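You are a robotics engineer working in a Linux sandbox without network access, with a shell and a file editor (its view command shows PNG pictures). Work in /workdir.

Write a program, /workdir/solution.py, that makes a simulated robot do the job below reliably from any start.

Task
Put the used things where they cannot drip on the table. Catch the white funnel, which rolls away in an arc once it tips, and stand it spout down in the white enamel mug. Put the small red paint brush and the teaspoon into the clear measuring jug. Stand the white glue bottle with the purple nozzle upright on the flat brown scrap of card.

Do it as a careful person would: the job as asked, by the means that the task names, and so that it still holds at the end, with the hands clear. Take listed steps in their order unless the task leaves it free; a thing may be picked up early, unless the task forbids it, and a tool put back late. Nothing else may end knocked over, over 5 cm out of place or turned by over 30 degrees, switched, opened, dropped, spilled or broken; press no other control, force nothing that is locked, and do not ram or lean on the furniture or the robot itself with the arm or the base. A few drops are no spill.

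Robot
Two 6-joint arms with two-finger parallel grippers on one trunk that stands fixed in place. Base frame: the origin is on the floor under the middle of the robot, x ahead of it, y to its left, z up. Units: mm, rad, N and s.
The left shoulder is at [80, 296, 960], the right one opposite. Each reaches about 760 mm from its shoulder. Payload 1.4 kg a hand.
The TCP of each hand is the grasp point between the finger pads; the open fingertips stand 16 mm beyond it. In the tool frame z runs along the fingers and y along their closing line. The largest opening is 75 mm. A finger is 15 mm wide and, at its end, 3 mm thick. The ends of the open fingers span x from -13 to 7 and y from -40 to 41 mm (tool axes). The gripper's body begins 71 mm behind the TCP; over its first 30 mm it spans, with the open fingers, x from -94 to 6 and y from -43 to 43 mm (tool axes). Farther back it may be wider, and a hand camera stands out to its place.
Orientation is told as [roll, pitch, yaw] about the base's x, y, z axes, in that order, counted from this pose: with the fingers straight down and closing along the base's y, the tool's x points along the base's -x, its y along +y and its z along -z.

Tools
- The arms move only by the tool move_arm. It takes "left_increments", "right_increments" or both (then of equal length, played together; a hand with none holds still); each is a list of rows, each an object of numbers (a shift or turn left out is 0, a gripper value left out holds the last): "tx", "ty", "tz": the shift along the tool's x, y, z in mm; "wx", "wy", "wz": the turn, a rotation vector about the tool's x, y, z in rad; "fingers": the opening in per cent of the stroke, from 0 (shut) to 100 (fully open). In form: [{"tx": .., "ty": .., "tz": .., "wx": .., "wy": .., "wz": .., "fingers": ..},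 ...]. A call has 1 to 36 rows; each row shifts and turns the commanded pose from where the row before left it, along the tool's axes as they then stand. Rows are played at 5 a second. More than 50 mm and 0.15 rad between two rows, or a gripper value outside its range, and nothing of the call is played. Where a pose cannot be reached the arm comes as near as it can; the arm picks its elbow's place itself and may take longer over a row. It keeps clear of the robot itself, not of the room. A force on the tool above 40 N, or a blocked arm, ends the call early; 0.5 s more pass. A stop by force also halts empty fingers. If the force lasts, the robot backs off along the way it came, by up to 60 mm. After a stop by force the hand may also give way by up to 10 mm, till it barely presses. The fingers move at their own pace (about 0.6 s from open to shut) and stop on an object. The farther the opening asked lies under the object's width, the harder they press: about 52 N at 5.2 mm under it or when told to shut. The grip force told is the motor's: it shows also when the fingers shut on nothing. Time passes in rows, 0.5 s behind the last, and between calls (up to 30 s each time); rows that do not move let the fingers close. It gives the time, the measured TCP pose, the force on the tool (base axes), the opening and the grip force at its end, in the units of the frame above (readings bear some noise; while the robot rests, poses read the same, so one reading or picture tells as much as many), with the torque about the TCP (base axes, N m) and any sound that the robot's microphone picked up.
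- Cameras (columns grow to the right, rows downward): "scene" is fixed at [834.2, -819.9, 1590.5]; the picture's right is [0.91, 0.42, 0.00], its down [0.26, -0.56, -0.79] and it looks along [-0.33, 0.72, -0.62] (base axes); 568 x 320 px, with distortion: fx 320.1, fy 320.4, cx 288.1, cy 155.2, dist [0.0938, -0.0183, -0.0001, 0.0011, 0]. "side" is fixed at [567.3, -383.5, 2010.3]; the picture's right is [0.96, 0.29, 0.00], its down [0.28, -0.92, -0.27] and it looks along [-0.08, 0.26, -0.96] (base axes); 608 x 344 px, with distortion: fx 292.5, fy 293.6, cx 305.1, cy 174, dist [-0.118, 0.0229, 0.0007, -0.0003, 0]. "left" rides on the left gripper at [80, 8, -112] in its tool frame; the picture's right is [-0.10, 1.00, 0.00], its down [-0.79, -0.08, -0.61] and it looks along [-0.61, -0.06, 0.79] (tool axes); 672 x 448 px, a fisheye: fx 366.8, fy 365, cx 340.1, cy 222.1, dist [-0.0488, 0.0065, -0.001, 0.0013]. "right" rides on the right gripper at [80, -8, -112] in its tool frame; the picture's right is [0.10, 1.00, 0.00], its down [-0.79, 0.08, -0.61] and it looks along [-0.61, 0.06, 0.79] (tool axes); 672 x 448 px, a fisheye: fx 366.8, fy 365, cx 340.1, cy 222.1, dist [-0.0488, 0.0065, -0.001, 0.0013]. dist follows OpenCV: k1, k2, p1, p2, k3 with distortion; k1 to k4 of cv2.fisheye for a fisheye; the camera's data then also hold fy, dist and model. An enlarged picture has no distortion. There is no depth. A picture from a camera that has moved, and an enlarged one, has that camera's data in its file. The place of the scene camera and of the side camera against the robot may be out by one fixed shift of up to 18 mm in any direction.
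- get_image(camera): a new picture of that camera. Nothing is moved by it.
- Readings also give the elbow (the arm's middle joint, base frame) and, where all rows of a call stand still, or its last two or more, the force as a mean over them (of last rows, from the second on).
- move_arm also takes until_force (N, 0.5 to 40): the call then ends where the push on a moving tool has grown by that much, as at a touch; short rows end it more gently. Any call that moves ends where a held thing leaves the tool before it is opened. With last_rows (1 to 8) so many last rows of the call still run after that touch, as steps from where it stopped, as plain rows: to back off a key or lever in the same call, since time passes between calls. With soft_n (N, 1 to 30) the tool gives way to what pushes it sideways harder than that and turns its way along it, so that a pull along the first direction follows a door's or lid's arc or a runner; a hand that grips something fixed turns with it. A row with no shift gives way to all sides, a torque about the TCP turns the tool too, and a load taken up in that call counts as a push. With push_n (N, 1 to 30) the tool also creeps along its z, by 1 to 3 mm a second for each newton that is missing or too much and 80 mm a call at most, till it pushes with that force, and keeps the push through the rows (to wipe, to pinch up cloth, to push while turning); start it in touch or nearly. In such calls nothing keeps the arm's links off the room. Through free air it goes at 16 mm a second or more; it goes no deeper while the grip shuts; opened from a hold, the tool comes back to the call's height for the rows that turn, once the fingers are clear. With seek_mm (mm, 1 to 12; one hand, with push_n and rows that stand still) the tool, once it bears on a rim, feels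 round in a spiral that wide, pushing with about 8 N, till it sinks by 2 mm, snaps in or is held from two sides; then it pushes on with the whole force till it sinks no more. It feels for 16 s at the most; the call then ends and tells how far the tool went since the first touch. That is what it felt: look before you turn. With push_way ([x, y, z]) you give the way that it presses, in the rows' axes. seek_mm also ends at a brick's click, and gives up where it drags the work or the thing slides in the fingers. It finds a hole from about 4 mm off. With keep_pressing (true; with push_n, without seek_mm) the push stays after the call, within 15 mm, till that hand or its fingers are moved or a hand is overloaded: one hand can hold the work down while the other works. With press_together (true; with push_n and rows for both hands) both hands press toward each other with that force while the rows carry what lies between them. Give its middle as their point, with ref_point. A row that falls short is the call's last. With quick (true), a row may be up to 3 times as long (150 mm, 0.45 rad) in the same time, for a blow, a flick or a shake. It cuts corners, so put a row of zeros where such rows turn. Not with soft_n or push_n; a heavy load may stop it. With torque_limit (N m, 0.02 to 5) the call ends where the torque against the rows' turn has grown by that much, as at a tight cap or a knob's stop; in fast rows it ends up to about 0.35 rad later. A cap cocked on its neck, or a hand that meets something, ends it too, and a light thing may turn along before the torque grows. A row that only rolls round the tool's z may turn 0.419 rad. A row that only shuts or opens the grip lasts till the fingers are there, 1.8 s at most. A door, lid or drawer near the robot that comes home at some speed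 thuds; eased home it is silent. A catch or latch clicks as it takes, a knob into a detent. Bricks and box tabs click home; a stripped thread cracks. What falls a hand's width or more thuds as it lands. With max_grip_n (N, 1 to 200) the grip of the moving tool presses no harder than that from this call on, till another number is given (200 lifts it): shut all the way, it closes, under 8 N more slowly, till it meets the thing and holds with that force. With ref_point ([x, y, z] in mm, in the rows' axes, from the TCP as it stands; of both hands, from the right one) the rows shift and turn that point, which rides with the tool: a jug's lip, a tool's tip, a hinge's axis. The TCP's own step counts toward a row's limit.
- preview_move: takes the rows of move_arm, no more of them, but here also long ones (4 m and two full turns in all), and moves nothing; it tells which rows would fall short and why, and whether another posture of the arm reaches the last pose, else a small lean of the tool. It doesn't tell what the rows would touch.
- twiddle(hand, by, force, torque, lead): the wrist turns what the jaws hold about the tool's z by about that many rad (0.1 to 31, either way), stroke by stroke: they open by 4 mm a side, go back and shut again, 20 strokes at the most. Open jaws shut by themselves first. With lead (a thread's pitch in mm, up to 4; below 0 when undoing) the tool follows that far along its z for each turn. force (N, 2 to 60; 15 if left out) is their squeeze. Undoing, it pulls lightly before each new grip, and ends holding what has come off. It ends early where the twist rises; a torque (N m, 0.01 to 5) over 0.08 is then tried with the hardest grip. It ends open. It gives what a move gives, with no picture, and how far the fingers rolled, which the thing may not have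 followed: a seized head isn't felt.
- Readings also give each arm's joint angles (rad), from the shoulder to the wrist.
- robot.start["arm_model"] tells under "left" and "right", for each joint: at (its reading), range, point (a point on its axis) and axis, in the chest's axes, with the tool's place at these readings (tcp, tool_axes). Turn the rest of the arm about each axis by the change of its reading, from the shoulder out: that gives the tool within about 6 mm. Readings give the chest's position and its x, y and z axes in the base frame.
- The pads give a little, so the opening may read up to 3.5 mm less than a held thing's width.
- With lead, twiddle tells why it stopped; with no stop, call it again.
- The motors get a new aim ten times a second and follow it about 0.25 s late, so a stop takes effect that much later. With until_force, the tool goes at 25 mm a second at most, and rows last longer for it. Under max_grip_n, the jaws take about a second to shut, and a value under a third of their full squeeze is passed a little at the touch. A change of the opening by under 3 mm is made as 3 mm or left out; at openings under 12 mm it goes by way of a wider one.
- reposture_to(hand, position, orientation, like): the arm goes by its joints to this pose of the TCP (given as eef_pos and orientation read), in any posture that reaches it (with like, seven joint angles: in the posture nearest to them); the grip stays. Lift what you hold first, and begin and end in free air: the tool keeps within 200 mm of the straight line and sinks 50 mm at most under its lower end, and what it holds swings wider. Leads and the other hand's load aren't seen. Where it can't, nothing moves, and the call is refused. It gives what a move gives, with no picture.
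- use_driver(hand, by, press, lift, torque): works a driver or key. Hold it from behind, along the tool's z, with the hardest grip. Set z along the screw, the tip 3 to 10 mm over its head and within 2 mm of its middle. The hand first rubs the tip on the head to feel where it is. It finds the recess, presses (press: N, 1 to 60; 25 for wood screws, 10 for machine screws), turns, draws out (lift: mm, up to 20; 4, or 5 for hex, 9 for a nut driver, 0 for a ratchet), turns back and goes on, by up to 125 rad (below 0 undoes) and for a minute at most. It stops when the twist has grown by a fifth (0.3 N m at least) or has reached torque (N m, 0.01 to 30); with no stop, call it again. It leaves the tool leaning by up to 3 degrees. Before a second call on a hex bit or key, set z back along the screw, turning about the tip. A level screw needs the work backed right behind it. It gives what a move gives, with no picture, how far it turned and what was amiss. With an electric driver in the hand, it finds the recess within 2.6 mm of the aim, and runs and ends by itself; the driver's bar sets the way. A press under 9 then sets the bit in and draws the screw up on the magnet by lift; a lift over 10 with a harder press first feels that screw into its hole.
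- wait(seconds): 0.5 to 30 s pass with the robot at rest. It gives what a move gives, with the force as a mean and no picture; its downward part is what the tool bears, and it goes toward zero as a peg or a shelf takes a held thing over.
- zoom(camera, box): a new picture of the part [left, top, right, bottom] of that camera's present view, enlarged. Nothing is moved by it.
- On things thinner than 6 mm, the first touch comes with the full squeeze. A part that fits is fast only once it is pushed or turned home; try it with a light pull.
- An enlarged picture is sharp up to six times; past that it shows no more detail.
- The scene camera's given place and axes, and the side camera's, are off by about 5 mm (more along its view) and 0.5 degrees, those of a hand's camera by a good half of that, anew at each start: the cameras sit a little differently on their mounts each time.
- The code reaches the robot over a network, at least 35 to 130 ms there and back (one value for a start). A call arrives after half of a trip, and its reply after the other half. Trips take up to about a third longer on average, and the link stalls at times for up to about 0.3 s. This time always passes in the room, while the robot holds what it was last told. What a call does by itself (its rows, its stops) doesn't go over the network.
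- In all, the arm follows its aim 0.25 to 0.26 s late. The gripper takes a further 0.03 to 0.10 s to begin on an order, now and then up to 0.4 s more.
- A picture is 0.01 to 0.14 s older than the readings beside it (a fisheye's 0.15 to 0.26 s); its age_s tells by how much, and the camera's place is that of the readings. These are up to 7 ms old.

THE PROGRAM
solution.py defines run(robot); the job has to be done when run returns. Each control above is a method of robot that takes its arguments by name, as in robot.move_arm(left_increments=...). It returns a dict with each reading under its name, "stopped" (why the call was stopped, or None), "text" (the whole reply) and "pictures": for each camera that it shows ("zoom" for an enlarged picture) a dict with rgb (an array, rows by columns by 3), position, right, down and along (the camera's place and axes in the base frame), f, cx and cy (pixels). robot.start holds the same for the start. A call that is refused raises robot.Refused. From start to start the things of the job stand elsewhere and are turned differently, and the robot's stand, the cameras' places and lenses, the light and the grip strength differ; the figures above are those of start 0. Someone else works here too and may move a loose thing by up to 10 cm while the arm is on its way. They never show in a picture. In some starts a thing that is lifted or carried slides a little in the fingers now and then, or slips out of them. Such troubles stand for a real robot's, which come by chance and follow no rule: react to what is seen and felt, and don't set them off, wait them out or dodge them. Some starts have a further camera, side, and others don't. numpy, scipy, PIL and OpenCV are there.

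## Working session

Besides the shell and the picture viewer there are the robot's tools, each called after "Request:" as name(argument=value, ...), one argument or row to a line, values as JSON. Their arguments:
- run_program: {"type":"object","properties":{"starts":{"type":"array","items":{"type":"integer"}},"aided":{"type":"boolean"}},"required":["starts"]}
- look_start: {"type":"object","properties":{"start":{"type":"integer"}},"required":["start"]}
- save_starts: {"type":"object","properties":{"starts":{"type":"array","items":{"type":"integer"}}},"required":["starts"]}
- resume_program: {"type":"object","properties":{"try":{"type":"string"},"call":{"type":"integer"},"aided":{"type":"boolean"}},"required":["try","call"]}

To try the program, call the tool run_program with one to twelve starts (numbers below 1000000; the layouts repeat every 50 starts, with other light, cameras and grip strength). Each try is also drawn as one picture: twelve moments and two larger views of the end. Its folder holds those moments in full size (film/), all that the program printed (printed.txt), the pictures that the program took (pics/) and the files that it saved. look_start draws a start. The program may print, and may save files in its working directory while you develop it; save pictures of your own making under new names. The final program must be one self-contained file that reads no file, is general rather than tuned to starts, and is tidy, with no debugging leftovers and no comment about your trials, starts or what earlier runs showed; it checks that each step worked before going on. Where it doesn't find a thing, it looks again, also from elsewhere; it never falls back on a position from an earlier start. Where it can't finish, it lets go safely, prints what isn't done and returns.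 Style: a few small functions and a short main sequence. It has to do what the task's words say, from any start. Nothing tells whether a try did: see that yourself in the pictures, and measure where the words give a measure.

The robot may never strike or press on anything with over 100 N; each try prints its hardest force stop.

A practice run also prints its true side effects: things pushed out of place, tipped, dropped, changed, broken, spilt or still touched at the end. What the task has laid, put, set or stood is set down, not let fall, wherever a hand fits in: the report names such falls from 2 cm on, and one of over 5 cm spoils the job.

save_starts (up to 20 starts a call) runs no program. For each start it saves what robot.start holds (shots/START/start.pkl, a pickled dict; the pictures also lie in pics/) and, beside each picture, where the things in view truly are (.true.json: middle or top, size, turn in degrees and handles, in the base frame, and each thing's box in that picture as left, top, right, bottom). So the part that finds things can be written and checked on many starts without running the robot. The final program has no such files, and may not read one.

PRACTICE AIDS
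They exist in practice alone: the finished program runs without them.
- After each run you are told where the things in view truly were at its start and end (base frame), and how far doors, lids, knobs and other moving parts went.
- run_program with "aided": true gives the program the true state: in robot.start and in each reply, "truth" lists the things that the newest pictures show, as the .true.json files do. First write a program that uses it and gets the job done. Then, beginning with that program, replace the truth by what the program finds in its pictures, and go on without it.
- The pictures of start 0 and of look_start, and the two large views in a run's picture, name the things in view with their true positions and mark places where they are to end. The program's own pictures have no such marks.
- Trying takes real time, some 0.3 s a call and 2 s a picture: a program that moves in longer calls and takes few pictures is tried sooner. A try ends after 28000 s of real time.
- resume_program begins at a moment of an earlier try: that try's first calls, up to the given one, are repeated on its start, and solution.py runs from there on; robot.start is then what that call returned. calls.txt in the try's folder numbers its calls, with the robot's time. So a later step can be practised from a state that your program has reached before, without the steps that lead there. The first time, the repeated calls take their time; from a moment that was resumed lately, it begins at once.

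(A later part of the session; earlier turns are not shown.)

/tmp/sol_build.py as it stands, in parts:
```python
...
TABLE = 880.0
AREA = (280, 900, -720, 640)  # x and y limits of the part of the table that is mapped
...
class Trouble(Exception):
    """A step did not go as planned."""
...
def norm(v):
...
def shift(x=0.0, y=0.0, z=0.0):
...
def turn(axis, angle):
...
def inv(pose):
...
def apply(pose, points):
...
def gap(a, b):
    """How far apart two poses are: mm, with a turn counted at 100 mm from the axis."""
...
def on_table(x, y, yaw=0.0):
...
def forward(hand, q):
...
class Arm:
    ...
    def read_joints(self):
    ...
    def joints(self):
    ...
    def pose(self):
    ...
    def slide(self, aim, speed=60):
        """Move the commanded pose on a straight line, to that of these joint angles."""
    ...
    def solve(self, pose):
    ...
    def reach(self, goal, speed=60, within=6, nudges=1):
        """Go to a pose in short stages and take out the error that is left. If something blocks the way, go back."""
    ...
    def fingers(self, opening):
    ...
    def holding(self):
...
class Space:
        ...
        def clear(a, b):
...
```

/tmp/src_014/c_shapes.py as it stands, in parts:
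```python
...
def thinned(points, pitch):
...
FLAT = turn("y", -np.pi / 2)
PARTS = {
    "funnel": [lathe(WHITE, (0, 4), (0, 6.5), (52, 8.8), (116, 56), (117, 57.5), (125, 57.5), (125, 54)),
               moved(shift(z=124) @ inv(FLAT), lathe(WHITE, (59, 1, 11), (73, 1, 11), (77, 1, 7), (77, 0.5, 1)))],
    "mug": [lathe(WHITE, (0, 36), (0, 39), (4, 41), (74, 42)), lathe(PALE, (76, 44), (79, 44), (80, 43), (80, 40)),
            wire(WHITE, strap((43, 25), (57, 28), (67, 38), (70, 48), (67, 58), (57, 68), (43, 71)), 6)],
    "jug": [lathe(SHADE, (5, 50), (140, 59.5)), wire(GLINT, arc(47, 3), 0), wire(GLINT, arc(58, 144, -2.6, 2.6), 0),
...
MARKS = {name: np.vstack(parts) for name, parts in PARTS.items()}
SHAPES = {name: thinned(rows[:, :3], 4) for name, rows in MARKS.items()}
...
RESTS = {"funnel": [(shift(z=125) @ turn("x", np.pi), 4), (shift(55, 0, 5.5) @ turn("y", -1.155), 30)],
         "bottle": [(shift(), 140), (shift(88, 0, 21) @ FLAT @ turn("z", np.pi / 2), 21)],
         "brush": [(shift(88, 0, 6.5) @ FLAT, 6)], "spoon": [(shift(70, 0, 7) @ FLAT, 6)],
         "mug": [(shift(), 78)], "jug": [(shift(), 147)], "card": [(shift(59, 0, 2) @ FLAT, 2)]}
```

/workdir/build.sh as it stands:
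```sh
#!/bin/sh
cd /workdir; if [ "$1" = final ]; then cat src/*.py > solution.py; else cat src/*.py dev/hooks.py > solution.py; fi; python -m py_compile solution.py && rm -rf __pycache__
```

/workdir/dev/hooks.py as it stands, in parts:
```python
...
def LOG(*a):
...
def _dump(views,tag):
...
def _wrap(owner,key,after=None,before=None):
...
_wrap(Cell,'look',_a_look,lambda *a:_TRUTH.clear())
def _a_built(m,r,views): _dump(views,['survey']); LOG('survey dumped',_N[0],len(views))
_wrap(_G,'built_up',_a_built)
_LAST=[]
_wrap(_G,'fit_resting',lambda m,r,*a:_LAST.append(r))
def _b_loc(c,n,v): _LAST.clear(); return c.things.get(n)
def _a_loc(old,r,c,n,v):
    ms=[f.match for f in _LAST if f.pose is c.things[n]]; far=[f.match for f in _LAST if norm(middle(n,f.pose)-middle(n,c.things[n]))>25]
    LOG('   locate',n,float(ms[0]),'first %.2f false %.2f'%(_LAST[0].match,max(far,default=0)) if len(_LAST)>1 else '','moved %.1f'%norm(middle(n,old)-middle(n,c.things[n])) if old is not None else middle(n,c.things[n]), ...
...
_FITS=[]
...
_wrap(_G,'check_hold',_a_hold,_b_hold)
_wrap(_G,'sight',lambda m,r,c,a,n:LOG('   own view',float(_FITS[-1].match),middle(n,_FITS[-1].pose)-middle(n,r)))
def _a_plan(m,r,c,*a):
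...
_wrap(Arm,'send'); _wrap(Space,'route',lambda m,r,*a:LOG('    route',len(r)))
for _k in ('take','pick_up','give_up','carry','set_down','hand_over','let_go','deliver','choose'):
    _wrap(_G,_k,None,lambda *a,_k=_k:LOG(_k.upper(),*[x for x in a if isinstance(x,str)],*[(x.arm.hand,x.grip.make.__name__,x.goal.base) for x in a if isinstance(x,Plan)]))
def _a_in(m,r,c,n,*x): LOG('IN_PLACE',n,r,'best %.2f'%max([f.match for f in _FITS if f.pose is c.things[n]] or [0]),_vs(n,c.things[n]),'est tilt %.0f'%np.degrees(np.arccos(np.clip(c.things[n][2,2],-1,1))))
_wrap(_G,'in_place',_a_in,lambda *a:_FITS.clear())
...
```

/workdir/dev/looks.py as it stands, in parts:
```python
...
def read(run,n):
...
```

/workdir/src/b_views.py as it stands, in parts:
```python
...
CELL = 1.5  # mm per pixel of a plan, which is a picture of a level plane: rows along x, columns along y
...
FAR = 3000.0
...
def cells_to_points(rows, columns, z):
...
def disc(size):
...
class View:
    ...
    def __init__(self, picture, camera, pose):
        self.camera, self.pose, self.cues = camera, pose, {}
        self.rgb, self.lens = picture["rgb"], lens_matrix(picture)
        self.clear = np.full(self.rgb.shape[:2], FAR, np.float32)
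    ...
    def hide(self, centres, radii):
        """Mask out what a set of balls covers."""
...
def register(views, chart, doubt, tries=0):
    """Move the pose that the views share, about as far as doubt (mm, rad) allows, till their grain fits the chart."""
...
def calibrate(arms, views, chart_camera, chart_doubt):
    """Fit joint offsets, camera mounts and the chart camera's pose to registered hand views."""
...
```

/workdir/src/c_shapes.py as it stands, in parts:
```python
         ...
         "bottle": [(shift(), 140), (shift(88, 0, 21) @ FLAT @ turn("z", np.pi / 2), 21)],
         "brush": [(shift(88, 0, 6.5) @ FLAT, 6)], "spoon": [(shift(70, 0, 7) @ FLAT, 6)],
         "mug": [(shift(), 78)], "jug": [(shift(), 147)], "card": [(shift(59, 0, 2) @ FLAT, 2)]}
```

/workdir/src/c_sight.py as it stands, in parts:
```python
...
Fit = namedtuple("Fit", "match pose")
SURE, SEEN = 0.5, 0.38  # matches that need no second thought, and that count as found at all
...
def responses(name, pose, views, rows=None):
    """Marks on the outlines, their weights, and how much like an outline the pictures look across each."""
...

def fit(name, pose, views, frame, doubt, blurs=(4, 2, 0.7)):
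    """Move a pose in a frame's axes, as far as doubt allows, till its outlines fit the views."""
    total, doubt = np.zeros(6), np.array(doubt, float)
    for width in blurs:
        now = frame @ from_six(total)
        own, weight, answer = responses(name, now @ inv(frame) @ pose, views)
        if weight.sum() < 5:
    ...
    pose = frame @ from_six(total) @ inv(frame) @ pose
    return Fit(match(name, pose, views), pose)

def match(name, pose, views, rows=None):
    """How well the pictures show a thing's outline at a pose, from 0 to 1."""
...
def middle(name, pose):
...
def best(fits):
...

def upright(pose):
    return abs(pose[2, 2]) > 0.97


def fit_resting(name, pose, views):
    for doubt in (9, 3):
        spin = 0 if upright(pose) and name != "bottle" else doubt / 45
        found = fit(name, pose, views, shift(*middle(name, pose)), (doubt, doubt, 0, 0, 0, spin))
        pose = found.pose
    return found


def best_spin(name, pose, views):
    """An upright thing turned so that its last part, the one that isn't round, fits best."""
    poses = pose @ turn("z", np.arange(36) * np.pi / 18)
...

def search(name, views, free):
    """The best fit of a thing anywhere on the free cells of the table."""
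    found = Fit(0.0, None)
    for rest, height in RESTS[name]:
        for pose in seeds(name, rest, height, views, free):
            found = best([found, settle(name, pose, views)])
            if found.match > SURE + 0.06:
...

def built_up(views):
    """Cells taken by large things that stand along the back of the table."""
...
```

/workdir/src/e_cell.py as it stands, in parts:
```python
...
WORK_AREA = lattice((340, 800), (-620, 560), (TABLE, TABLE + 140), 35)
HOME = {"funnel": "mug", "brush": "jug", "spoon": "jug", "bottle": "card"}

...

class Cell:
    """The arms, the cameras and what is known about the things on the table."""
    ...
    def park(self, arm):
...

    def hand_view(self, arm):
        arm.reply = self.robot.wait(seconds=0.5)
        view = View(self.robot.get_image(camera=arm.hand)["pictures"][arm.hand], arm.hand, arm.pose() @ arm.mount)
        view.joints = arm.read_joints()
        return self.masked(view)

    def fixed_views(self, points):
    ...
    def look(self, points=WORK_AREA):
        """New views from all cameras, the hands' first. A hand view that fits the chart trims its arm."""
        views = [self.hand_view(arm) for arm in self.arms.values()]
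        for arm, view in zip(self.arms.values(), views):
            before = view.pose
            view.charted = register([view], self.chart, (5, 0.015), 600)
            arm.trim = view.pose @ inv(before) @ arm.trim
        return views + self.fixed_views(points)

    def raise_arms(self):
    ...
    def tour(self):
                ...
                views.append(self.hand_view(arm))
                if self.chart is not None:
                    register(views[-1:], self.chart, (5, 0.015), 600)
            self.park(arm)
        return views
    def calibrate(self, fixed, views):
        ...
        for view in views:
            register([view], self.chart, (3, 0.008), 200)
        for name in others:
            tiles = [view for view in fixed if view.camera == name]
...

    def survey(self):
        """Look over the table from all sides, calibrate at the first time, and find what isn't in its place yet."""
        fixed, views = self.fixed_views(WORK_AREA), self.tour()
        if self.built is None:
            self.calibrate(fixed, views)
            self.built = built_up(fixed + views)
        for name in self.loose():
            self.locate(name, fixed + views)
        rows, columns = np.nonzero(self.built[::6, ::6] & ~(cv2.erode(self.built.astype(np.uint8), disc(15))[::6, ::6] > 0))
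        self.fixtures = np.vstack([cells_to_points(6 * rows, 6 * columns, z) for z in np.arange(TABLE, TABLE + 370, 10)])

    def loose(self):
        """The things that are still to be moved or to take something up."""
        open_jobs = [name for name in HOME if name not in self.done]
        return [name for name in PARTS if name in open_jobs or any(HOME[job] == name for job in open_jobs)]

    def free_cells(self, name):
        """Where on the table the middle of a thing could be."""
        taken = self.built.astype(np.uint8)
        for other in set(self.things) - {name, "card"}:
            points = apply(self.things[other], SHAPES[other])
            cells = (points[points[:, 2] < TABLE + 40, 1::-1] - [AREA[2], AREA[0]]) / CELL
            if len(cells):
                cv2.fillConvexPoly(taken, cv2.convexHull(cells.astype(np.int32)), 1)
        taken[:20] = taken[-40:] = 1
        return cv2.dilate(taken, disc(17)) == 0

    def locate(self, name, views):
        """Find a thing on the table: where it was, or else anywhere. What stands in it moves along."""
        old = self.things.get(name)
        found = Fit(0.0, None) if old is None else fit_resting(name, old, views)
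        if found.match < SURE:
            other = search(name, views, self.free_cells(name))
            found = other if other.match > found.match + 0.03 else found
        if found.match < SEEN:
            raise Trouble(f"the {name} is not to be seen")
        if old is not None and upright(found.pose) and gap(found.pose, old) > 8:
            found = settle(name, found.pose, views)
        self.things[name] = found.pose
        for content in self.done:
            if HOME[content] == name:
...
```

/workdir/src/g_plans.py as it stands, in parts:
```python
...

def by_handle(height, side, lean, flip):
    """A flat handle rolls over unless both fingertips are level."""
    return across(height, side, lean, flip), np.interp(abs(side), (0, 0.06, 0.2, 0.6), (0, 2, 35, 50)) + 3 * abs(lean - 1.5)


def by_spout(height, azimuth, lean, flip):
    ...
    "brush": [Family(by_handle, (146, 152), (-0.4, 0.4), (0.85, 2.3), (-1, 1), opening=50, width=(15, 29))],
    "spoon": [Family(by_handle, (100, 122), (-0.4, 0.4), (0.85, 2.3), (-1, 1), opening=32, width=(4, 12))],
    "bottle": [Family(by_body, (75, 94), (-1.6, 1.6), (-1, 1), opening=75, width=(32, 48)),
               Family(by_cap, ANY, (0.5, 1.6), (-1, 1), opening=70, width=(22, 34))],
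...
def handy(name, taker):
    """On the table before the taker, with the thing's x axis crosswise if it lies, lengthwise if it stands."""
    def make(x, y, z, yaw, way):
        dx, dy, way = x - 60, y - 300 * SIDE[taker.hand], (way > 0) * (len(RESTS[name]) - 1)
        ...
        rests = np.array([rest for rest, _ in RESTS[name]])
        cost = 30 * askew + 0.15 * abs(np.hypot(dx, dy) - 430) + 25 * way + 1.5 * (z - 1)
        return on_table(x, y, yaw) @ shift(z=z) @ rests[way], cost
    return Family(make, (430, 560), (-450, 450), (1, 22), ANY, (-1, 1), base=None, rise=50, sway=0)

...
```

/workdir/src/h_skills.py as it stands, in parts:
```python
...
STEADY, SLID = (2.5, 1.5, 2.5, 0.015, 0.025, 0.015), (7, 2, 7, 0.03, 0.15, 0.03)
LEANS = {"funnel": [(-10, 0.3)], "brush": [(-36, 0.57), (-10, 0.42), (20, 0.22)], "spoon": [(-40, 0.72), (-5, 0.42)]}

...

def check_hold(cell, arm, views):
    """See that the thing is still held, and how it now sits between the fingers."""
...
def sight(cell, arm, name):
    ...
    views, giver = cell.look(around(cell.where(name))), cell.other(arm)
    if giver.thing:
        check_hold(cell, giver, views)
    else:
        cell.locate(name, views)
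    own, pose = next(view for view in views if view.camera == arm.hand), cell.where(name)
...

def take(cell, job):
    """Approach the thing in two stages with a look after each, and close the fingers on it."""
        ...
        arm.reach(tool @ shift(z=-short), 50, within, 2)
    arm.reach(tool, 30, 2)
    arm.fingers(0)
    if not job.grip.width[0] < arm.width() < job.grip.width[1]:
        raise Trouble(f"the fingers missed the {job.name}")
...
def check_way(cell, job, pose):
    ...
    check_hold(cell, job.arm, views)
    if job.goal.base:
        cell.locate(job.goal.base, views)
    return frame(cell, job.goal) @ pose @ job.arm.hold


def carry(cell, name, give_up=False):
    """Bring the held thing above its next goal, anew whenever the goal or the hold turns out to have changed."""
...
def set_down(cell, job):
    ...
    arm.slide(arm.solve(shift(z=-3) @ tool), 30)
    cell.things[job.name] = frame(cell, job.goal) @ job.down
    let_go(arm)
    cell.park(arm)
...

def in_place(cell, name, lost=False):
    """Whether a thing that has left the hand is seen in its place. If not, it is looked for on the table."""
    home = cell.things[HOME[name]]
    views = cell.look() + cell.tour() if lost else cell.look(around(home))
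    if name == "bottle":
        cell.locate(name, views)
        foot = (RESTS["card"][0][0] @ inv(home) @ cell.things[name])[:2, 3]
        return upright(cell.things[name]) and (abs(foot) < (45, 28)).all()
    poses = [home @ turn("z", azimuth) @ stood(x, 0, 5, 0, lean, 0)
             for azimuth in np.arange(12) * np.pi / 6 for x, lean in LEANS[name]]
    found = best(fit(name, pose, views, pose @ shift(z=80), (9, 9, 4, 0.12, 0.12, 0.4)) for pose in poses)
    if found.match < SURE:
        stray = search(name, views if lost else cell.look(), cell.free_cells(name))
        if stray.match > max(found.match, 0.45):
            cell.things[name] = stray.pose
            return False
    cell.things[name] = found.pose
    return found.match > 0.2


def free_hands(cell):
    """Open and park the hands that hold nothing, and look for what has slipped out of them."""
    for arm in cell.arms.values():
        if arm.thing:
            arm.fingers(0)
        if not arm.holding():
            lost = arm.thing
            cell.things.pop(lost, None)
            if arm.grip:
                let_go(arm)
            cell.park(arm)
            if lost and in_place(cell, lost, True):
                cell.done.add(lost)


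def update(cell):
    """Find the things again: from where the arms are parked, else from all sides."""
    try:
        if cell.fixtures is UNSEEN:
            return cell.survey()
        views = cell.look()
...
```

```bash
cd /workdir; cp -r src /tmp/src_017; python - <<'E'
import re
def sub(path, old, new):
    s=open(path).read(); assert s.count(old)==1,(path,old,s.count(old)); open(path,'w').write(s.replace(old,new))
B,C,S,E_,G,H=['src/'+n for n in('b_views.py','c_shapes.py','c_sight.py','e_cell.py','g_plans.py','h_skills.py')]
sub(B,'''        self.camera, self.pose, self.cues = camera, pose, {}
''','''        self.camera, self.pose, self.charted, self.cues = camera, pose, True, {}
''')
sub(C,'''         "brush": [(shift(88, 0, 6.5) @ FLAT, 6)], "spoon": [(shift(70, 0, 7) @ FLAT, 6)],
         "mug": [(shift(), 78)], "jug": [(shift(), 147)], "card": [(shift(59, 0, 2) @ FLAT, 2)]}''',
'''         "spoon": [(shift(70, 0, 7) @ FLAT, 6), (shift(70, 0, 3) @ turn("y", -1.5) @ turn("z", np.pi), 9)],
         "brush": [(shift(88, 0, 6.5) @ FLAT, 6)], "card": [(shift(59, 0, 2) @ FLAT, 2)],
         "mug": [(shift(), 78)], "jug": [(shift(), 147)]}''')
sub(S,'def fit(name, pose, views, frame, doubt, blurs=(4, 2, 0.7)):','def fit(name, pose, views, frame, doubt, rows=None):')
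sub(S,'    for width in blurs:','    for width in (4, 2, 0.7):')
sub(S,'responses(name, now @ inv(frame) @ pose, views)','responses(name, now @ inv(frame) @ pose, views, rows)')
sub(S,'    return Fit(match(name, pose, views), pose)','    return Fit(match(name, pose, views, rows), pose)')
sub(S,'''def upright(pose):
    return abs(pose[2, 2]) > 0.97
''','''def upright(pose):
    return abs(pose[2, 2]) > 0.97


def landed(name, pose):
    """A thing's pose once it has come straight down onto the table."""
    return shift(z=TABLE - apply(pose, SHAPES[name])[:, 2].min()) @ pose


def displacement(name, pose, views):
    """By which shift the views show a thing, or its first part, away from a pose."""
    found = best(fit(name, pose, views, shift(), (7, 7, 4, 0, 0, 0), rows) for rows in (MARKS[name], PARTS[name][0]))
    return found._replace(pose=found.pose @ inv(pose) if found.match > SEEN else shift())
''')
s=open(S).read()
a=s.index('def search('); b=s.index('def built_up(')
s=s[:a]+'''def search(name, views, free):
    """The best fit of a thing anywhere on the free cells of the table."""
    return best(settle(name, pose, views) for rest, height in RESTS[name] for pose in seeds(name, rest, height, views, free))


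'''+s[b:]
open(S,'w').write(s)

sub(E_,'''arm.hand, arm.pose() @ arm.mount)
        view.joints = arm.read_joints()
        return self.masked(view)
''','''arm.hand, plain)
        view.joints = arm.read_joints()
        self.masked(view)
        view.charted = self.chart is not None and register([view], self.chart, (5, 0.015), 600)
        if view.charted:
            arm.trim = view.pose @ inv(plain)
        view.pose = arm.trim @ plain
        return view
''')
sub(E_,'''    def hand_view(self, arm):
        arm.reply = self.robot.wait(seconds=0.5)
''','''    def hand_view(self, arm):
        """A new view from a hand. If it fits the chart, it trims the arm's pose."""
        arm.reply = self.robot.wait(seconds=0.5)
        plain = forward(arm.hand, arm.joints()) @ arm.mount
''')
sub(E_,'''        """New views from all cameras, the hands' first. A hand view that fits the chart trims its arm."""
        views = [self.hand_view(arm) for arm in self.arms.values()]
        for arm, view in zip(self.arms.values(), views):
            before = view.pose
            view.charted = register([view], self.chart, (5, 0.015), 600)
            arm.trim = view.pose @ inv(before) @ arm.trim
        return views + self.fixed_views(points)
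''','''        return [self.hand_view(arm) for arm in self.arms.values()] + self.fixed_views(points)
''')
sub(E_,'''                if self.chart is not None:
                    register(views[-1:], self.chart, (5, 0.015), 600)
''','')
sub(E_,'''            register([view], self.chart, (3, 0.008), 200)
''','''            view.charted = register([view], self.chart, (3, 0.008), 200)
''')
s=open(E_).read()
a=s.index('    def survey(')
s=s[:a]+'''    def survey(self):
        """Views of the table from all sides. The first ones calibrate and show what is built up on it."""
        fixed, views = self.fixed_views(WORK_AREA), self.tour()
        if self.built is None:
            self.calibrate(fixed, views)
            self.built = built_up(fixed + views)
            rows, columns = np.nonzero((self.built > cv2.erode(self.built.astype(np.uint8), disc(15)))[::6, ::6])
            self.fixtures = np.vstack([cells_to_points(6 * rows, 6 * columns, TABLE + z) for z in range(0, 370, 10)])
        return fixed + views

    def loose(self):
        """The things that are still to be moved or to take something up."""
        return [name for name in PARTS if any(name in job for job in HOME.items() if job[0] not in self.done)]

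    def free_cells(self, name, centre, radius):
        """Where on the table, within a circle, the middle of a thing could be."""
        taken = self.built.astype(np.uint8)
        for other in set(self.things) - {name, "card"}:
            points = apply(self.where(other), SHAPES[other])
            cells = (points[points[:, 2] < TABLE + 40, 1::-1] - [AREA[2], AREA[0]]) / CELL
            if len(cells):
                cv2.fillConvexPoly(taken, cv2.convexHull(cells.astype(np.int32)), 1)
        taken[:20] = taken[-40:] = taken[:, :40] = taken[:, -20:] = 1
        near = norm((cells_to_points(*np.indices(taken.shape), 0) - centre)[..., :2]) < radius
        return near & (cv2.dilate(taken, disc(17)) == 0)

    def locate(self, name, views, radius=135):
        """Whether a thing is seen on the table: where it was, else around there. What stands in it moves along."""
        old, views = self.things.get(name), charted(views)
        if old is None:
            found = search(name, views, self.free_cells(name, 0, FAR))
        else:
            found = fit_resting(name, old, views)
            if found.match < SURE:
                other = search(name, views, self.free_cells(name, middle(name, old), radius))
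                found = other if other.match > max(found.match, SEEN) + 0.07 else found
            if upright(found.pose) and name != "bottle" and gap(found.pose, old) > 8:
                found = settle(name, found.pose, views)
        if found.match > SEEN:
            self.things[name] = found.pose
            for content in self.done:
                if HOME[content] == name:
                    self.things[content] = found.pose @ inv(old) @ self.things[content]
        return found.match > SEEN
'''
open(E_,'w').write(s)
sub(E_,'''class Cell:''','''def charted(views):
    return [view for view in views if view.charted]


class Cell:''')

sub(G,'''def by_handle(height, side, lean, flip):
    """A flat handle rolls over unless both fingertips are level."""
    return across(height, side, lean, flip), np.interp(abs(side), (0, 0.06, 0.2, 0.6), (0, 2, 35, 50)) + 3 * abs(lean - 1.5)
''','''def by_handle(height, side, lean, flip):
    """A flat handle rolls over unless both fingertips are level."""
    askew = np.interp(abs(np.sin(side)), (0, 0.06, 0.2, 0.6), (0, 2, 35, 50))
    return across(height, side, lean, flip), askew + 3 * abs(lean - 1.5)
''')
sub(G,'''    "spoon": [Family(by_handle, (100, 122), (-0.4, 0.4), (0.85, 2.3), (-1, 1), opening=32, width=(4, 12))],
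''','''    "spoon": [Family(by_handle, (100, 122), (face - 0.4, face + 0.4), (0.85, 2.3), (-1, 1), opening=32, width=(4, 12))
              for face in (0, np.pi)],
''')
sub(G,'    def make(x, y, z, yaw, way):','    def make(x, y, z, yaw, way, spin):')
sub(G,'''        return on_table(x, y, yaw) @ shift(z=z) @ rests[way], cost
    return Family(make, (430, 560), (-450, 450), (1, 22), ANY, (-1, 1), base=None, rise=50, sway=0)''',
'''        return on_table(x, y, yaw) @ shift(z=z) @ rests[way] @ turn("z", spin * (name == "funnel")), cost
    return Family(make, (430, 560), (-450, 450), (1, 22), ANY, (-1, 1), ANY, base=None, rise=50, sway=0)''')
sub(G,'''        cost = 30 * askew + 0.15 * abs(np.hypot(dx, dy) - 430) + 25 * way + 1.5 * (z - 1)''','''        cost = 30 * askew + 0.15 * abs(np.hypot(dx, dy) - 430) + 25 * way * (name != "spoon") + 1.5 * (z - 1)''')

s=open(H).read()
a=s.index('def check_hold('); b=s.index('def take(')
s=s[:a]+'''def own_view(arm, views):
    return next(view for view in views if view.camera == arm.hand)


def check_hold(cell, arm, views):
    """See that the thing is still held, and how it now sits between the fingers."""
    if not arm.holding():
        raise Trouble(f"the {arm.thing} is no longer held")
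    own = own_view(arm, views)
    if not own.charted:
        change = displacement(arm.thing, cell.where(arm.thing), charted(views)).pose
        arm.trim, own.pose = change @ arm.trim, change @ own.pose
    tool, views = arm.pose(), [view for view in views if view.charted or view is own]
    found = fit(arm.thing, tool @ inv(arm.hold), views, tool, STEADY)
    for pivot in (0, 0.15, -0.15, 0.4, -0.4, 0.7, -0.7):
        if found.match < SURE or not pivot:
            other = fit(arm.thing, tool @ turn("y", pivot) @ inv(arm.hold), views, tool, SLID)
            found = best([found, other._replace(match=other.match - 0.06 - 0.2 * abs(pivot))])
    if found.match > 0.25:
        arm.hold = inv(found.pose) @ tool


def sight(cell, arm, name):
    """Where a thing is that the arm is about to take. If the chart can't trim the arm, the thing does."""
    views, giver = cell.look(around(cell.where(name))), cell.other(arm)
    seen = giver.thing == name or cell.locate(name, views)
    if giver.thing == name:
        check_hold(cell, giver, views)
    own = own_view(arm, views)
    found = displacement(name, cell.where(name), [own])
    if not seen and found.match < SEEN:
        raise Trouble(f"the {name} is not to be seen")
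    if not own.charted:
        arm.trim = inv(found.pose) @ arm.trim
    return cell.where(name)


'''+s[b:]
open(H,'w').write(s)
sub(H,'''    arm.reach(tool, 30, 2)
    arm.fingers(0)
''','''    arm.reach(shift(z=-PRESS * (tool[2, 3] < TABLE + 19)) @ tool, 30, 2)
    arm.fingers(0)
''')
sub(H,'''LEANS = {''','''PRESS = 5  # how far below the table the fingertips aim for a flat thing
LEANS = {''')
sub(H,'''    if job.goal.base:
        cell.locate(job.goal.base, views)
''','''    if job.goal.base:
        load = thinned(apply(cell.where(job.name), SHAPES[job.name]), 10)
        for view in views:
            view.hide(load, np.full(len(load), 8.0))
        cell.locate(job.goal.base, views)
''')
sub(H,'''    cell.things[job.name] = frame(cell, job.goal) @ job.down
''','''    cell.things[job.name] = landed(job.name, frame(cell, job.goal) @ job.down)
''')
s=open(H).read()
a=s.index('def in_place(')
s=s[:a]+'''def in_place(cell, name, lost=False):
    """Whether a thing that has left the hand is seen in its place. If not, it is looked for on the table."""
    home = cell.things[HOME[name]]
    views = charted(cell.survey() if lost else cell.look(around(home)))
    if name == "bottle":
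        if not cell.locate(name, views):
            return False
        foot = (RESTS["card"][0][0] @ inv(home) @ cell.things[name])[:2, 3]
        return upright(cell.things[name]) and (abs(foot) < (45, 28)).all()
    poses = [home @ turn("z", azimuth) @ stood(x, 0, 5, 0, lean, 0)
             for azimuth in np.arange(12) * np.pi / 6 for x, lean in LEANS[name]]
    found = best(fit(name, pose, views, pose @ shift(z=80), (9, 9, 4, 0.12, 0.12, 0.4)) for pose in poses)
    if found.match < SURE:
        stray = search(name, views if lost else cell.look(), cell.free_cells(name, home[:3, 3], FAR if lost else 250))
        if stray.match > max(found.match, SEEN if lost else SURE):
            cell.things[name] = stray.pose
            return False
    if found.match > (0.33 if lost else 0.2):
        cell.things[name] = found.pose
        return True
    return False


def free_hands(cell):
    """Open and park the hands that hold nothing, and look for what has slipped out of them."""
    for arm in cell.arms.values():
        if arm.thing:
            arm.fingers(0)
        if not arm.holding():
            lost = arm.thing
            cell.things.pop(lost, None)
            if arm.grip:
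                let_go(arm)
            cell.park(arm)
            if lost and in_place(cell, lost, True):
                cell.done.add(lost)


def update(cell, name):
    """Find the things again, a given one and its place above all: from where the arms are parked, else from all sides."""
    for look, radius in ((cell.look, 135), (cell.survey, FAR))[name not in cell.things or HOME[name] not in cell.things:]:
        views = look()
        if {name, HOME[name]} <= {thing for thing in cell.loose() if cell.locate(thing, views, radius)}:
            return
    raise Trouble(f"the {name} or the {HOME[name]} is not to be seen")


def deliver(cell, name):
    """One go at a thing: to its place, into the other hand, or to where it is easier to take."""
    free_hands(cell)
    if name in cell.done:
        return
    if not cell.holder(name):
        update(cell, name)
        pick_up(cell, name)
    job = carry(cell, name)
    if not job.goal.rise:
        return hand_over(cell, job.arm)
    set_down(cell, job)
    if job.goal is not GOALS[name]:
        cell.laid[name] += 1
    elif in_place(cell, name):
        cell.done.add(name)


def give_up(cell, name):
    """Lay a thing that can't be delivered on a free part of the table."""
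    free_hands(cell)
    if cell.holder(name):
        set_down(cell, carry(cell, name, True))


def put_down(cell, name):
    """As the last resort, lower a thing straight down and let go."""
    arm = cell.holder(name)
    if arm:
        cell.things[name] = landed(name, cell.where(name))
        try:
            arm.slide(arm.solve(cell.things[name] @ arm.hold), 40)
        finally:
            let_go(arm)
    free_hands(cell)


def run(robot):
    cell = Cell(robot)
    cell.raise_arms()
    for name in HOME:
        for step in [deliver] * 10 + [give_up] * 2 + [put_down]:
            try:
                if name not in cell.done:
                    step(cell, name)
            except (Trouble, robot.Refused) as trouble:
                print(f"{name}: {trouble}")
    for name in HOME:
        if name not in cell.done:
            print(f"Not done: the {name} is not in its place.")
'''
open(H,'w').write(s)

K='dev/hooks.py'
sub(K,'''def _b_loc(c,n,v): _LAST.clear(); return c.things.get(n)
def _a_loc(old,r,c,n,v):
''','''def _b_loc(c,n,v,*a): _LAST.clear(); return c.things.get(n)
def _a_loc(old,r,c,n,v,*a):
    if not r: return LOG('   locate',n,'UNSEEN',*[float(f.match) for f in _LAST[:1]],'best %.2f'%max(f.match for f in _LAST))
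''')
sub(K,'''_wrap(_G,'sight',lambda m,r,c,a,n:LOG('   own view',float(_FITS[-1].match),middle(n,_FITS[-1].pose)-middle(n,r)))''',
'''_wrap(_G,'displacement',lambda m,r,n,p,v:(LOG('   displ',*[x.camera for x in v][:3],float(_FITS[-2].match),float(_FITS[-1].match),r.pose[:3,3]),_FITS.clear()))''')
sub(K,'''def _a_built(m,r,views): _dump(views,['survey']); LOG('survey dumped',_N[0],len(views))
_wrap(_G,'built_up',_a_built)''','''def _a_built(m,r,c): _dump(r,['survey']); LOG('survey dumped',_N[0],len(r),'uncharted',len(r)-len(charted(r)))
_wrap(Cell,'survey',_a_built)''')
sub(K,"'give_up',","'give_up','put_down',")
sub(K,'''LOG('IN_PLACE',n,r,'best''','''LOG('IN_PLACE',n,r,'unknown') if n not in c.things else LOG('IN_PLACE',n,r,'best''')
E
./build.sh; grep -n "def hand_view" -A14 src/e_cell.py; grep -n "def tour" -A12 src/e_cell.py
```

```text
72:    def hand_view(self, arm):
73-        """A new view from a hand. If it fits the chart, it trims the arm's pose."""
74-        arm.reply = self.robot.wait(seconds=0.5)
75-        plain = forward(arm.hand, arm.joints()) @ arm.mount
76-        view = View(self.robot.get_image(camera=arm.hand)["pictures"][arm.hand], arm.hand, plain)
77-        view.joints = arm.read_joints()
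78-        self.masked(view)
79-        view.charted = self.chart is not None and register([view], self.chart, (5, 0.015), 600)
80-        if view.charted:
81-            arm.trim = view.pose @ inv(plain)
82-        view.pose = arm.trim @ plain
83-        return view
84-
85-    def fixed_views(self, points):
86-        """Enlarged pictures from the fixed cameras that together show the points."""
115:    def tour(self):
116-        """Hand views from all over the table."""
117-        views = []
118-        for arm in self.arms.values():
119-            for q in SURVEY:
120-                self.travel(arm, mirrored(arm.hand, q))
121-                views.append(self.hand_view(arm))
122-            self.park(arm)
123-        return views
124-
125-    def calibrate(self, fixed, views):
126-        """Bring all cameras and both arms into agreement on the wood grain, as one fixed camera sees it."""
127-        main, *others = self.fixed
```

```bash
cd /workdir; python - <<'E'
s=open('src/h_skills.py').read()
a=s.index('def update('); b=s.index('def deliver(')
s=s[:a]+'''def update(cell, name):
    """Find the things again: from where the arms are parked, else from all sides."""
    def enough(views, radius):
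        return needed <= {thing for thing in cell.loose() if cell.locate(thing, views, radius)}

    needed = {name, HOME[name]}
    if not (needed <= set(cell.things) and enough(cell.look(), NEARBY) or enough(cell.survey(), FAR)):
        raise Trouble(f"the {name} or the {HOME[name]} is not to be seen")


'''+s[b:]
s=s.replace('''    seen = giver.thing == name or cell.locate(name, views)
    if giver.thing == name:
        check_hold(cell, giver, views)
    own = own_view(arm, views)
''','''    if giver.thing:
        check_hold(cell, giver, views)
    seen, own = giver.thing or cell.locate(name, views), own_view(arm, views)
''')
open('src/h_skills.py','w').write(s)
s=open('src/e_cell.py').read()
s=s.replace('radius=135','radius=NEARBY').replace('HOME = {','NEARBY = 135  # how far around its last place a thing is looked for at first\nHOME = {')
open('src/e_cell.py','w').write(s)
E
./build.sh; for i in $(seq 0 49); do [ -f shots/$i/pics/000_side.png ] || echo -n "$i "; done; echo; cd dev; export OMP_NUM_THREADS=1; (python t_plan.py 0 5 &) ; python t_plan.py 5 10; sleep 3
```

```text
0 fun: rspo>air 32 rim 30 | bru: rhan>jug 18 s0.05 h147 z20 az-0.0 o-0 | spo: rhan>jug 14 s0.06 h126 z24 | bot: lbod>card 31
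5 fun: rspo>air 32 rim 30 | bru: rhan>jug 27 s-0.00 h150 z8 az0.0 o13 | spo: rhan>jug 24 s-0.02 h126 z18 | bot: lcap>card 26
1 fun: rspo>air 32 rim 30 | bru: rhan>jug 25 s0.00 h151 z8 az-0.1 o9 | spo: rhan>jug 3 s-0.02 h120 z19 | bot: lcap>card 26
6 fun: rspo>air 32 rim 30 | bru: rhan>jug 26 s-0.00 h153 z8 az0.1 o9 | spo: lhan>tab 22 s0.01 h119 rhan>jug 15 s-0.07 h123 z20 | bot: lbod>card 32
7 fun: rspo>air 32 rim 30 | bru: rhan>tab 28 s0.03 h150 rhan>jug 21 s0.04 h148 z9 az0.0 o-11 | spo: lhan>jug 11 s0.00 h125 z8 | bot: lbod>card 31
2 fun: rspo>air 32 rim 30 | bru: rhan>jug 26 s0.00 h147 z8 az0.0 o5 | spo: rhan>tab 23 s0.06 h126 rhan>jug 13 s0.03 h125 z25 | bot: lbod>card 32
8 fun: rspo>air 32 rim 30 | bru: rhan>jug 18 s-0.06 h149 z16 az-0.4 o25 | spo: rhan>jug 0 s-0.04 h130 z20 | bot: rcap>card 26
3 fun: rspo>air 32 rim 30 | bru: rhan>jug 24 s0.00 h157 z10 az0.0 o9 | spo: rhan>tab 27 s-0.05 h123 rhan>jug -4 s-0.02 h122 z31 | bot: lbod>card 31
9 fun: rspo>air 32 rim 30 | bru: rhan>jug 23 s-0.01 h149 z14 az-0.4 o7 | spo: rhan>tab 23 s-0.02 h92 rhan>jug 15 s-0.06 h123 z19 | bot: lbod>card 31
```

```bash
cd /workdir; for d in shots/*; do ls $d/pics | grep -c "side.png" ; done | sort | uniq -c; ls shots | wc -l; ls shots | sort -n | tail -12 | tr '\n' ' '
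```

```text
     60 1
60
48 49 50 51 52 103 254 1005 20006 300007 777708 999999 
```

Request:
run_program(
  starts=[29,42,24,10,1,3,8,15],
  aided=true,
)

```text
start 29: the program ran to its end; ended at 506 s after 472 calls; force stops 0; side effects: none; picture: runs/018_start29/film.png
truly, at the start (base frame, mm): funnel middle [470.0, 93.0, 942.0], turned 154.0 degrees; enamel mug middle [549.0, 406.0, 920.0], turned -136.0 degrees; paint brush middle [424.0, -257.0, 887.0], turned -79.0 degrees; measuring jug middle [726.0, -316.0, 952.0], turned 49.0 degrees; teaspoon middle [500.0, -62.0, 887.0], turned -144.0 degrees; glue bottle middle [461.0, 233.0, 967.0], turned -132.0 degrees; scrap card middle [729.0, 140.0, 881.0], turned -90.0 degrees; sanding block middle [480.0, -600.0, 895.0], turned -90.0 degrees
truly, at the end (base frame, mm): funnel middle [554.0, 422.0, 946.0], turned 133.0 degrees; enamel mug middle [549.0, 406.0, 920.0], turned -136.0 degrees; paint brush middle [757.0, -324.0, 971.0], turned -179.0 degrees; measuring jug middle [725.0, -316.0, 952.0], turned 49.0 degrees; teaspoon middle [734.0, -339.0, 946.0], turned 173.0 degrees; glue bottle middle [736.0, 139.0, 970.0], turned 166.0 degrees; scrap card middle [729.0, 140.0, 881.0], turned -90.0 degrees; sanding block middle [480.0, -600.0, 895.0], turned -90.0 degrees
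truly, parts that move: cooler latch turns from 0 (shut) to 90 (open) degrees: -0 at the start, -0 to -0 on the way, -0 at the end; tool case clasp turns from 0 (shut) to 75 (open) degrees: 0 at the start, 0 to 0 on the way, 0 at the end; plain end carrying handle turns from 0 (shut) to 168 (open) degrees: -0 at the start, -0 to -0 on the way, -0 at the end; cooler lid turns from 0 (shut) to 100 (open) degrees: -0 at the start, -0 to -0 on the way, -0 at the end; drain end carrying handle turns from 0 (shut) to 168 (open) degrees: -0 at the start, -0 to -0 on the way, -0 at the end

start 42: the program ran to its end; ended at 538 s after 518 calls; force stops 0; side effects: none; picture: runs/018_start42/film.png
truly, at the start (base frame, mm): funnel middle [574.0, 51.0, 942.0], turned -12.0 degrees; enamel mug middle [574.0, 206.0, 920.0], turned 74.0 degrees; paint brush middle [440.0, -459.0, 887.0], turned -38.0 degrees; measuring jug middle [715.0, -397.0, 952.0], turned -127.0 degrees; teaspoon middle [511.0, -176.0, 887.0], turned -30.0 degrees; glue bottle middle [411.0, 308.0, 967.0], turned 136.0 degrees; scrap card middle [729.0, 40.0, 881.0], turned -90.0 degrees; sanding block middle [480.0, -700.0, 895.0], turned -90.0 degrees
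truly, at the end (base frame, mm): funnel middle [577.0, 198.0, 946.0], turned 34.0 degrees; enamel mug middle [574.0, 206.0, 920.0], turned 73.0 degrees; paint brush middle [756.0, -385.0, 970.0], turned -176.0 degrees; measuring jug middle [714.0, -394.0, 952.0], turned -124.0 degrees; teaspoon middle [732.0, -372.0, 942.0], turned -151.0 degrees; glue bottle middle [729.0, 41.0, 970.0], turned 166.0 degrees; scrap card middle [729.0, 40.0, 881.0], turned -90.0 degrees
truly, parts that move: cooler latch turns from 0 (shut) to 90 (open) degrees: -0 at the start, -0 to -0 on the way, -0 at the end; tool case clasp turns from 0 (shut) to 75 (open) degrees: 0 at the start, 0 to 0 on the way, 0 at the end; tool case lid turns from 0 (shut) to 105 (open) degrees: -0 at the start, -0 to -0 on the way, -0 at the end; plain end carrying handle turns from 0 (shut) to 168 (open) degrees: -0 at the start, -0 to -0 on the way, -0 at the end; cooler lid turns from 0 (shut) to 100 (open) degrees: -0 at the start, -0 to -0 on the way, -0 at the end; drain end carrying handle turns from 0 (shut) to 168 (open) degrees: -0 at the start, -0 to -0 on the way, -0 at the end

start 24: the program ran to its end; ended at 524 s after 534 calls; force stops 2, the hardest at 40 N; side effects: none; picture: runs/018_start24/film.png
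truly, at the start (base frame, mm): funnel middle [534.0, 40.0, 942.0], turned -115.0 degrees; enamel mug middle [559.0, 310.0, 920.0], turned -58.0 degrees; paint brush middle [427.0, -250.0, 887.0], turned -3.0 degrees; measuring jug middle [527.0, -372.0, 952.0], turned 175.0 degrees; teaspoon middle [399.0, -81.0, 887.0], turned 103.0 degrees; glue bottle middle [352.0, 255.0, 967.0], turned 104.0 degrees; scrap card middle [679.0, 90.0, 881.0], turned -90.0 degrees; sanding block middle [430.0, -650.0, 895.0], turned -90.0 degrees
truly, at the end (base frame, mm): funnel middle [561.0, 323.0, 946.0], turned 6.0 degrees; enamel mug middle [559.0, 310.0, 920.0], turned -58.0 degrees; paint brush middle [573.0, -394.0, 970.0], turned 150.0 degrees; measuring jug middle [527.0, -372.0, 952.0], turned 175.0 degrees; teaspoon middle [545.0, -372.0, 935.0], turned -139.0 degrees; glue bottle middle [685.0, 88.0, 970.0], turned 40.0 degrees; scrap card middle [679.0, 90.0, 881.0], turned -90.0 degrees; sanding block middle [430.0, -650.0, 895.0], turned -90.0 degrees
truly, parts that move: cooler latch turns from 0 (shut) to 90 (open) degrees: -0 at the start, -0 to -0 on the way, -0 at the end; tool case clasp turns from 0 (shut) to 75 (open) degrees: 0 at the start, 0 to 0 on the way, 0 at the end; tool case lid turns from 0 (shut) to 105 (open) degrees: -0 at the start, -0 to -0 on the way, -0 at the end; plain end carrying handle turns from 0 (shut) to 168 (open) degrees: -0 at the start, -0 to -0 on the way, -0 at the end; cooler lid turns from 0 (shut) to 100 (open) degrees: -0 at the start, -0 to -0 on the way, -0 at the end; drain end carrying handle turns from 0 (shut) to 168 (open) degrees: -0 at the start, -0 to -0 on the way, -0 at the end
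brush: the right arm stopped: stopped in row 1 (right hand): the force on the tool passed its limit at 40 N (the readings are from after the stop); the commanded pose is now the measured one
brush: the right arm stopped: stopped in row 1 (right hand): the force on the tool passed its limit at 40 N (the readings are from after the stop); the commanded pose is now the measured one

start 10: the program ran to its end; ended at 526 s after 505 calls; force stops 0; side effects: none; picture: runs/018_start10/film.png
truly, at the start (base frame, mm): funnel middle [486.0, 3.0, 942.0], turned 49.0 degrees; enamel mug middle [613.0, 222.0, 920.0], turned 18.0 degrees; paint brush middle [454.0, -468.0, 887.0], turned -108.0 degrees; measuring jug middle [694.0, -340.0, 952.0], turned -176.0 degrees; teaspoon middle [479.0, -172.0, 887.0], turned -171.0 degrees; glue bottle middle [475.0, 204.0, 967.0], turned 129.0 degrees; scrap card middle [729.0, 40.0, 881.0], turned -90.0 degrees; sanding block middle [480.0, -700.0, 895.0], turned -90.0 degrees
truly, at the end (base frame, mm): funnel middle [590.0, 209.0, 946.0], turned -139.0 degrees; enamel mug middle [613.0, 222.0, 920.0], turned 18.0 degrees; paint brush middle [738.0, -354.0, 970.0], turned 161.0 degrees; measuring jug middle [686.0, -345.0, 952.0], turned -175.0 degrees; teaspoon middle [697.0, -358.0, 937.0], turned 153.0 degrees; glue bottle middle [728.0, 41.0, 970.0], turned 159.0 degrees; scrap card middle [729.0, 40.0, 881.0], turned -90.0 degrees
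truly, parts that move: cooler latch turns from 0 (shut) to 90 (open) degrees: -0 at the start, -0 to -0 on the way, -0 at the end; tool case clasp turns from 0 (shut) to 75 (open) degrees: 0 at the start, 0 to 0 on the way, 0 at the end; tool case lid turns from 0 (shut) to 105 (open) degrees: -0 at the start, -0 to -0 on the way, -0 at the end; plain end carrying handle turns from 0 (shut) to 168 (open) degrees: -0 at the start, -0 to -0 on the way, -0 at the end; cooler lid turns from 0 (shut) to 100 (open) degrees: -0 at the start, -0 to -0 on the way, -0 at the end; drain end carrying handle turns from 0 (shut) to 168 (open) degrees: -0 at the start, -0 to -0 on the way, -0 at the end
brush: the brush has moved

start 1: the program ran to its end; ended at 855 s after 740 calls; force stops 0; side effects: jug tipped; jug was pushed out of place; picture: runs/018_start1/film.png
truly, at the start (base frame, mm): funnel middle [592.0, -31.0, 942.0], turned -2.0 degrees; enamel mug middle [538.0, 203.0, 920.0], turned -17.0 degrees; paint brush middle [426.0, -382.0, 887.0], turned -75.0 degrees; measuring jug middle [647.0, -275.0, 952.0], turned -158.0 degrees; teaspoon middle [481.0, 38.0, 887.0], turned 85.0 degrees; glue bottle middle [494.0, 313.0, 967.0], turned -120.0 degrees; scrap card middle [729.0, 140.0, 881.0], turned -90.0 degrees; sanding block middle [480.0, -600.0, 895.0], turned -90.0 degrees
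truly, at the end (base frame, mm): funnel middle [536.0, 201.0, 946.0], turned -27.0 degrees; enamel mug middle [538.0, 203.0, 920.0], turned -17.0 degrees; paint brush middle [616.0, -259.0, 893.0], turned -22.0 degrees; measuring jug middle [636.0, -268.0, 928.0], turned -116.0 degrees; teaspoon middle [557.0, -185.0, 890.0], turned -51.0 degrees; glue bottle middle [732.0, 142.0, 970.0], turned -118.0 degrees; scrap card middle [729.0, 140.0, 881.0], turned -90.0 degrees; sanding block middle [480.0, -600.0, 895.0], turned -90.0 degrees
truly, parts that move: cooler latch turns from 0 (shut) to 90 (open) degrees: -0 at the start, -0 to -0 on the way, -0 at the end; tool case clasp turns from 0 (shut) to 75 (open) degrees: 0 at the start, 0 to 0 on the way, 0 at the end; plain end carrying handle turns from 0 (shut) to 168 (open) degrees: -0 at the start, -0 to -0 on the way, -0 at the end; cooler lid turns from 0 (shut) to 100 (open) degrees: -0 at the start, -0 to -0 on the way, -0 at the end; drain end carrying handle turns from 0 (shut) to 168 (open) degrees: -0 at the start, -0 to -0 on the way, -0 at the end
spoon: something is in the way of the right arm
spoon: something is in the way of the right arm
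spoon: something is in the way of the right arm
spoon: something is in the way of the right arm
spoon: something is in the way of the right arm
spoon: something is in the way of the right arm
spoon: the spoon or the jug is not to be seen
spoon: the spoon or the jug is not to be seen
Not done: the spoon is not in its place.

start 3: the program ran to its end; ended at 489 s after 464 calls; force stops 0; side effects: none; picture: runs/018_start3/film.png
truly, at the start (base frame, mm): funnel middle [395.0, 51.0, 942.0], turned 80.0 degrees; enamel mug middle [583.0, 368.0, 920.0], turned -29.0 degrees; paint brush middle [394.0, -413.0, 887.0], turned -63.0 degrees; measuring jug middle [629.0, -285.0, 952.0], turned 118.0 degrees; teaspoon middle [516.0, -125.0, 887.0], turned -25.0 degrees; glue bottle middle [415.0, 269.0, 967.0], turned 175.0 degrees; scrap card middle [679.0, 140.0, 881.0], turned -90.0 degrees; sanding block middle [430.0, -600.0, 895.0], turned -90.0 degrees
truly, at the end (base frame, mm): funnel middle [568.0, 365.0, 946.0], turned -105.0 degrees; enamel mug middle [583.0, 368.0, 920.0], turned -29.0 degrees; paint brush middle [674.0, -295.0, 971.0], turned -179.0 degrees; measuring jug middle [629.0, -285.0, 952.0], turned 119.0 degrees; teaspoon middle [635.0, -291.0, 936.0], turned -152.0 degrees; glue bottle middle [681.0, 142.0, 970.0], turned 135.0 degrees; scrap card middle [679.0, 140.0, 881.0], turned -90.0 degrees; sanding block middle [430.0, -600.0, 895.0], turned -90.0 degrees
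truly, parts that move: cooler latch turns from 0 (shut) to 90 (open) degrees: -0 at the start, -0 to -0 on the way, -0 at the end; tool case clasp turns from 0 (shut) to 75 (open) degrees: 0 at the start, 0 to 0 on the way, 0 at the end; plain end carrying handle turns from 0 (shut) to 168 (open) degrees: -0 at the start, -0 to -0 on the way, -0 at the end; tool case lid turns from 0 (shut) to 105 (open) degrees: -0 at the start, -0 to -0 on the way, -0 at the end; cooler lid turns from 0 (shut) to 100 (open) degrees: -0 at the start, -0 to -0 on the way, -0 at the end; drain end carrying handle turns from 0 (shut) to 168 (open) degrees: -0 at the start, -0 to -0 on the way, -0 at the end

start 8: the program ran to its end; ended at 511 s after 444 calls; force stops 0; side effects: none; picture: runs/018_start8/film.png
truly, at the start (base frame, mm): funnel middle [397.0, 50.0, 942.0], turned 103.0 degrees; enamel mug middle [529.0, 273.0, 920.0], turned 52.0 degrees; paint brush middle [394.0, -438.0, 887.0], turned -126.0 degrees; measuring jug middle [568.0, -413.0, 952.0], turned -179.0 degrees; teaspoon middle [515.0, -121.0, 887.0], turned 1.0 degrees; glue bottle middle [376.0, 327.0, 967.0], turned 118.0 degrees; scrap card middle [679.0, 90.0, 881.0], turned -90.0 degrees; sanding block middle [430.0, -650.0, 895.0], turned -90.0 degrees
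truly, at the end (base frame, mm): funnel middle [522.0, 253.0, 946.0], turned -63.0 degrees; enamel mug middle [529.0, 273.0, 920.0], turned 52.0 degrees; paint brush middle [617.0, -419.0, 968.0], turned 159.0 degrees; measuring jug middle [568.0, -414.0, 952.0], turned -179.0 degrees; teaspoon middle [585.0, -404.0, 935.0], turned -169.0 degrees; glue bottle middle [679.0, 92.0, 970.0], turned 91.0 degrees; scrap card middle [679.0, 90.0, 881.0], turned -90.0 degrees; sanding block middle [430.0, -650.0, 895.0], turned -90.0 degrees
truly, parts that move: cooler latch turns from 0 (shut) to 90 (open) degrees: -0 at the start, -0 to -0 on the way, -0 at the end; tool case clasp turns from 0 (shut) to 75 (open) degrees: 0 at the start, 0 to 0 on the way, 0 at the end; tool case lid turns from 0 (shut) to 105 (open) degrees: -0 at the start, -0 to -0 on the way, -0 at the end; plain end carrying handle turns from 0 (shut) to 168 (open) degrees: -0 at the start, -0 to -0 on the way, -0 at the end; cooler lid turns from 0 (shut) to 100 (open) degrees: -0 at the start, -0 to -0 on the way, -0 at the end; drain end carrying handle turns from 0 (shut) to 168 (open) degrees: -0 at the start, -0 to -0 on the way, -0 at the end

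start 15: the program ran to its end; ended at 426 s after 399 calls; force stops 0; side effects: none; picture: runs/018_start15/film.png
truly, at the start (base frame, mm): funnel middle [501.0, 87.0, 942.0], turned 13.0 degrees; enamel mug middle [583.0, 327.0, 920.0], turned 162.0 degrees; paint brush middle [400.0, -402.0, 887.0], turned -86.0 degrees; measuring jug middle [650.0, -258.0, 952.0], turned -134.0 degrees; teaspoon middle [460.0, -110.0, 887.0], turned -33.0 degrees; glue bottle middle [369.0, 270.0, 967.0], turned 97.0 degrees; scrap card middle [679.0, 90.0, 881.0], turned -90.0 degrees; sanding block middle [430.0, -650.0, 895.0], turned -90.0 degrees
truly, at the end (base frame, mm): funnel middle [590.0, 328.0, 946.0], turned 132.0 degrees; enamel mug middle [583.0, 327.0, 920.0], turned 162.0 degrees; paint brush middle [695.0, -249.0, 970.0], turned -179.0 degrees; measuring jug middle [650.0, -258.0, 952.0], turned -134.0 degrees; teaspoon middle [666.0, -256.0, 947.0], turned -168.0 degrees; glue bottle middle [685.0, 84.0, 970.0], turned 25.0 degrees; scrap card middle [679.0, 90.0, 881.0], turned -90.0 degrees; sanding block middle [430.0, -650.0, 895.0], turned -90.0 degrees
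truly, parts that move: cooler latch turns from 0 (shut) to 90 (open) degrees: -0 at the start, -0 to -0 on the way, -0 at the end; tool case lid turns from 0 (shut) to 105 (open) degrees: -0 at the start, -0 to -0 on the way, -0 at the end; tool case clasp turns from 0 (shut) to 75 (open) degrees: 0 at the start, 0 to 0 on the way, 0 at the end; plain end carrying handle turns from 0 (shut) to 168 (open) degrees: -0 at the start, -0 to -0 on the way, -0 at the end; cooler lid turns from 0 (shut) to 100 (open) degrees: -0 at the start, -0 to -0 on the way, -0 at the end; drain end carrying handle turns from 0 (shut) to 168 (open) degrees: -0 at the start, -0 to -0 on the way, -0 at the end
```

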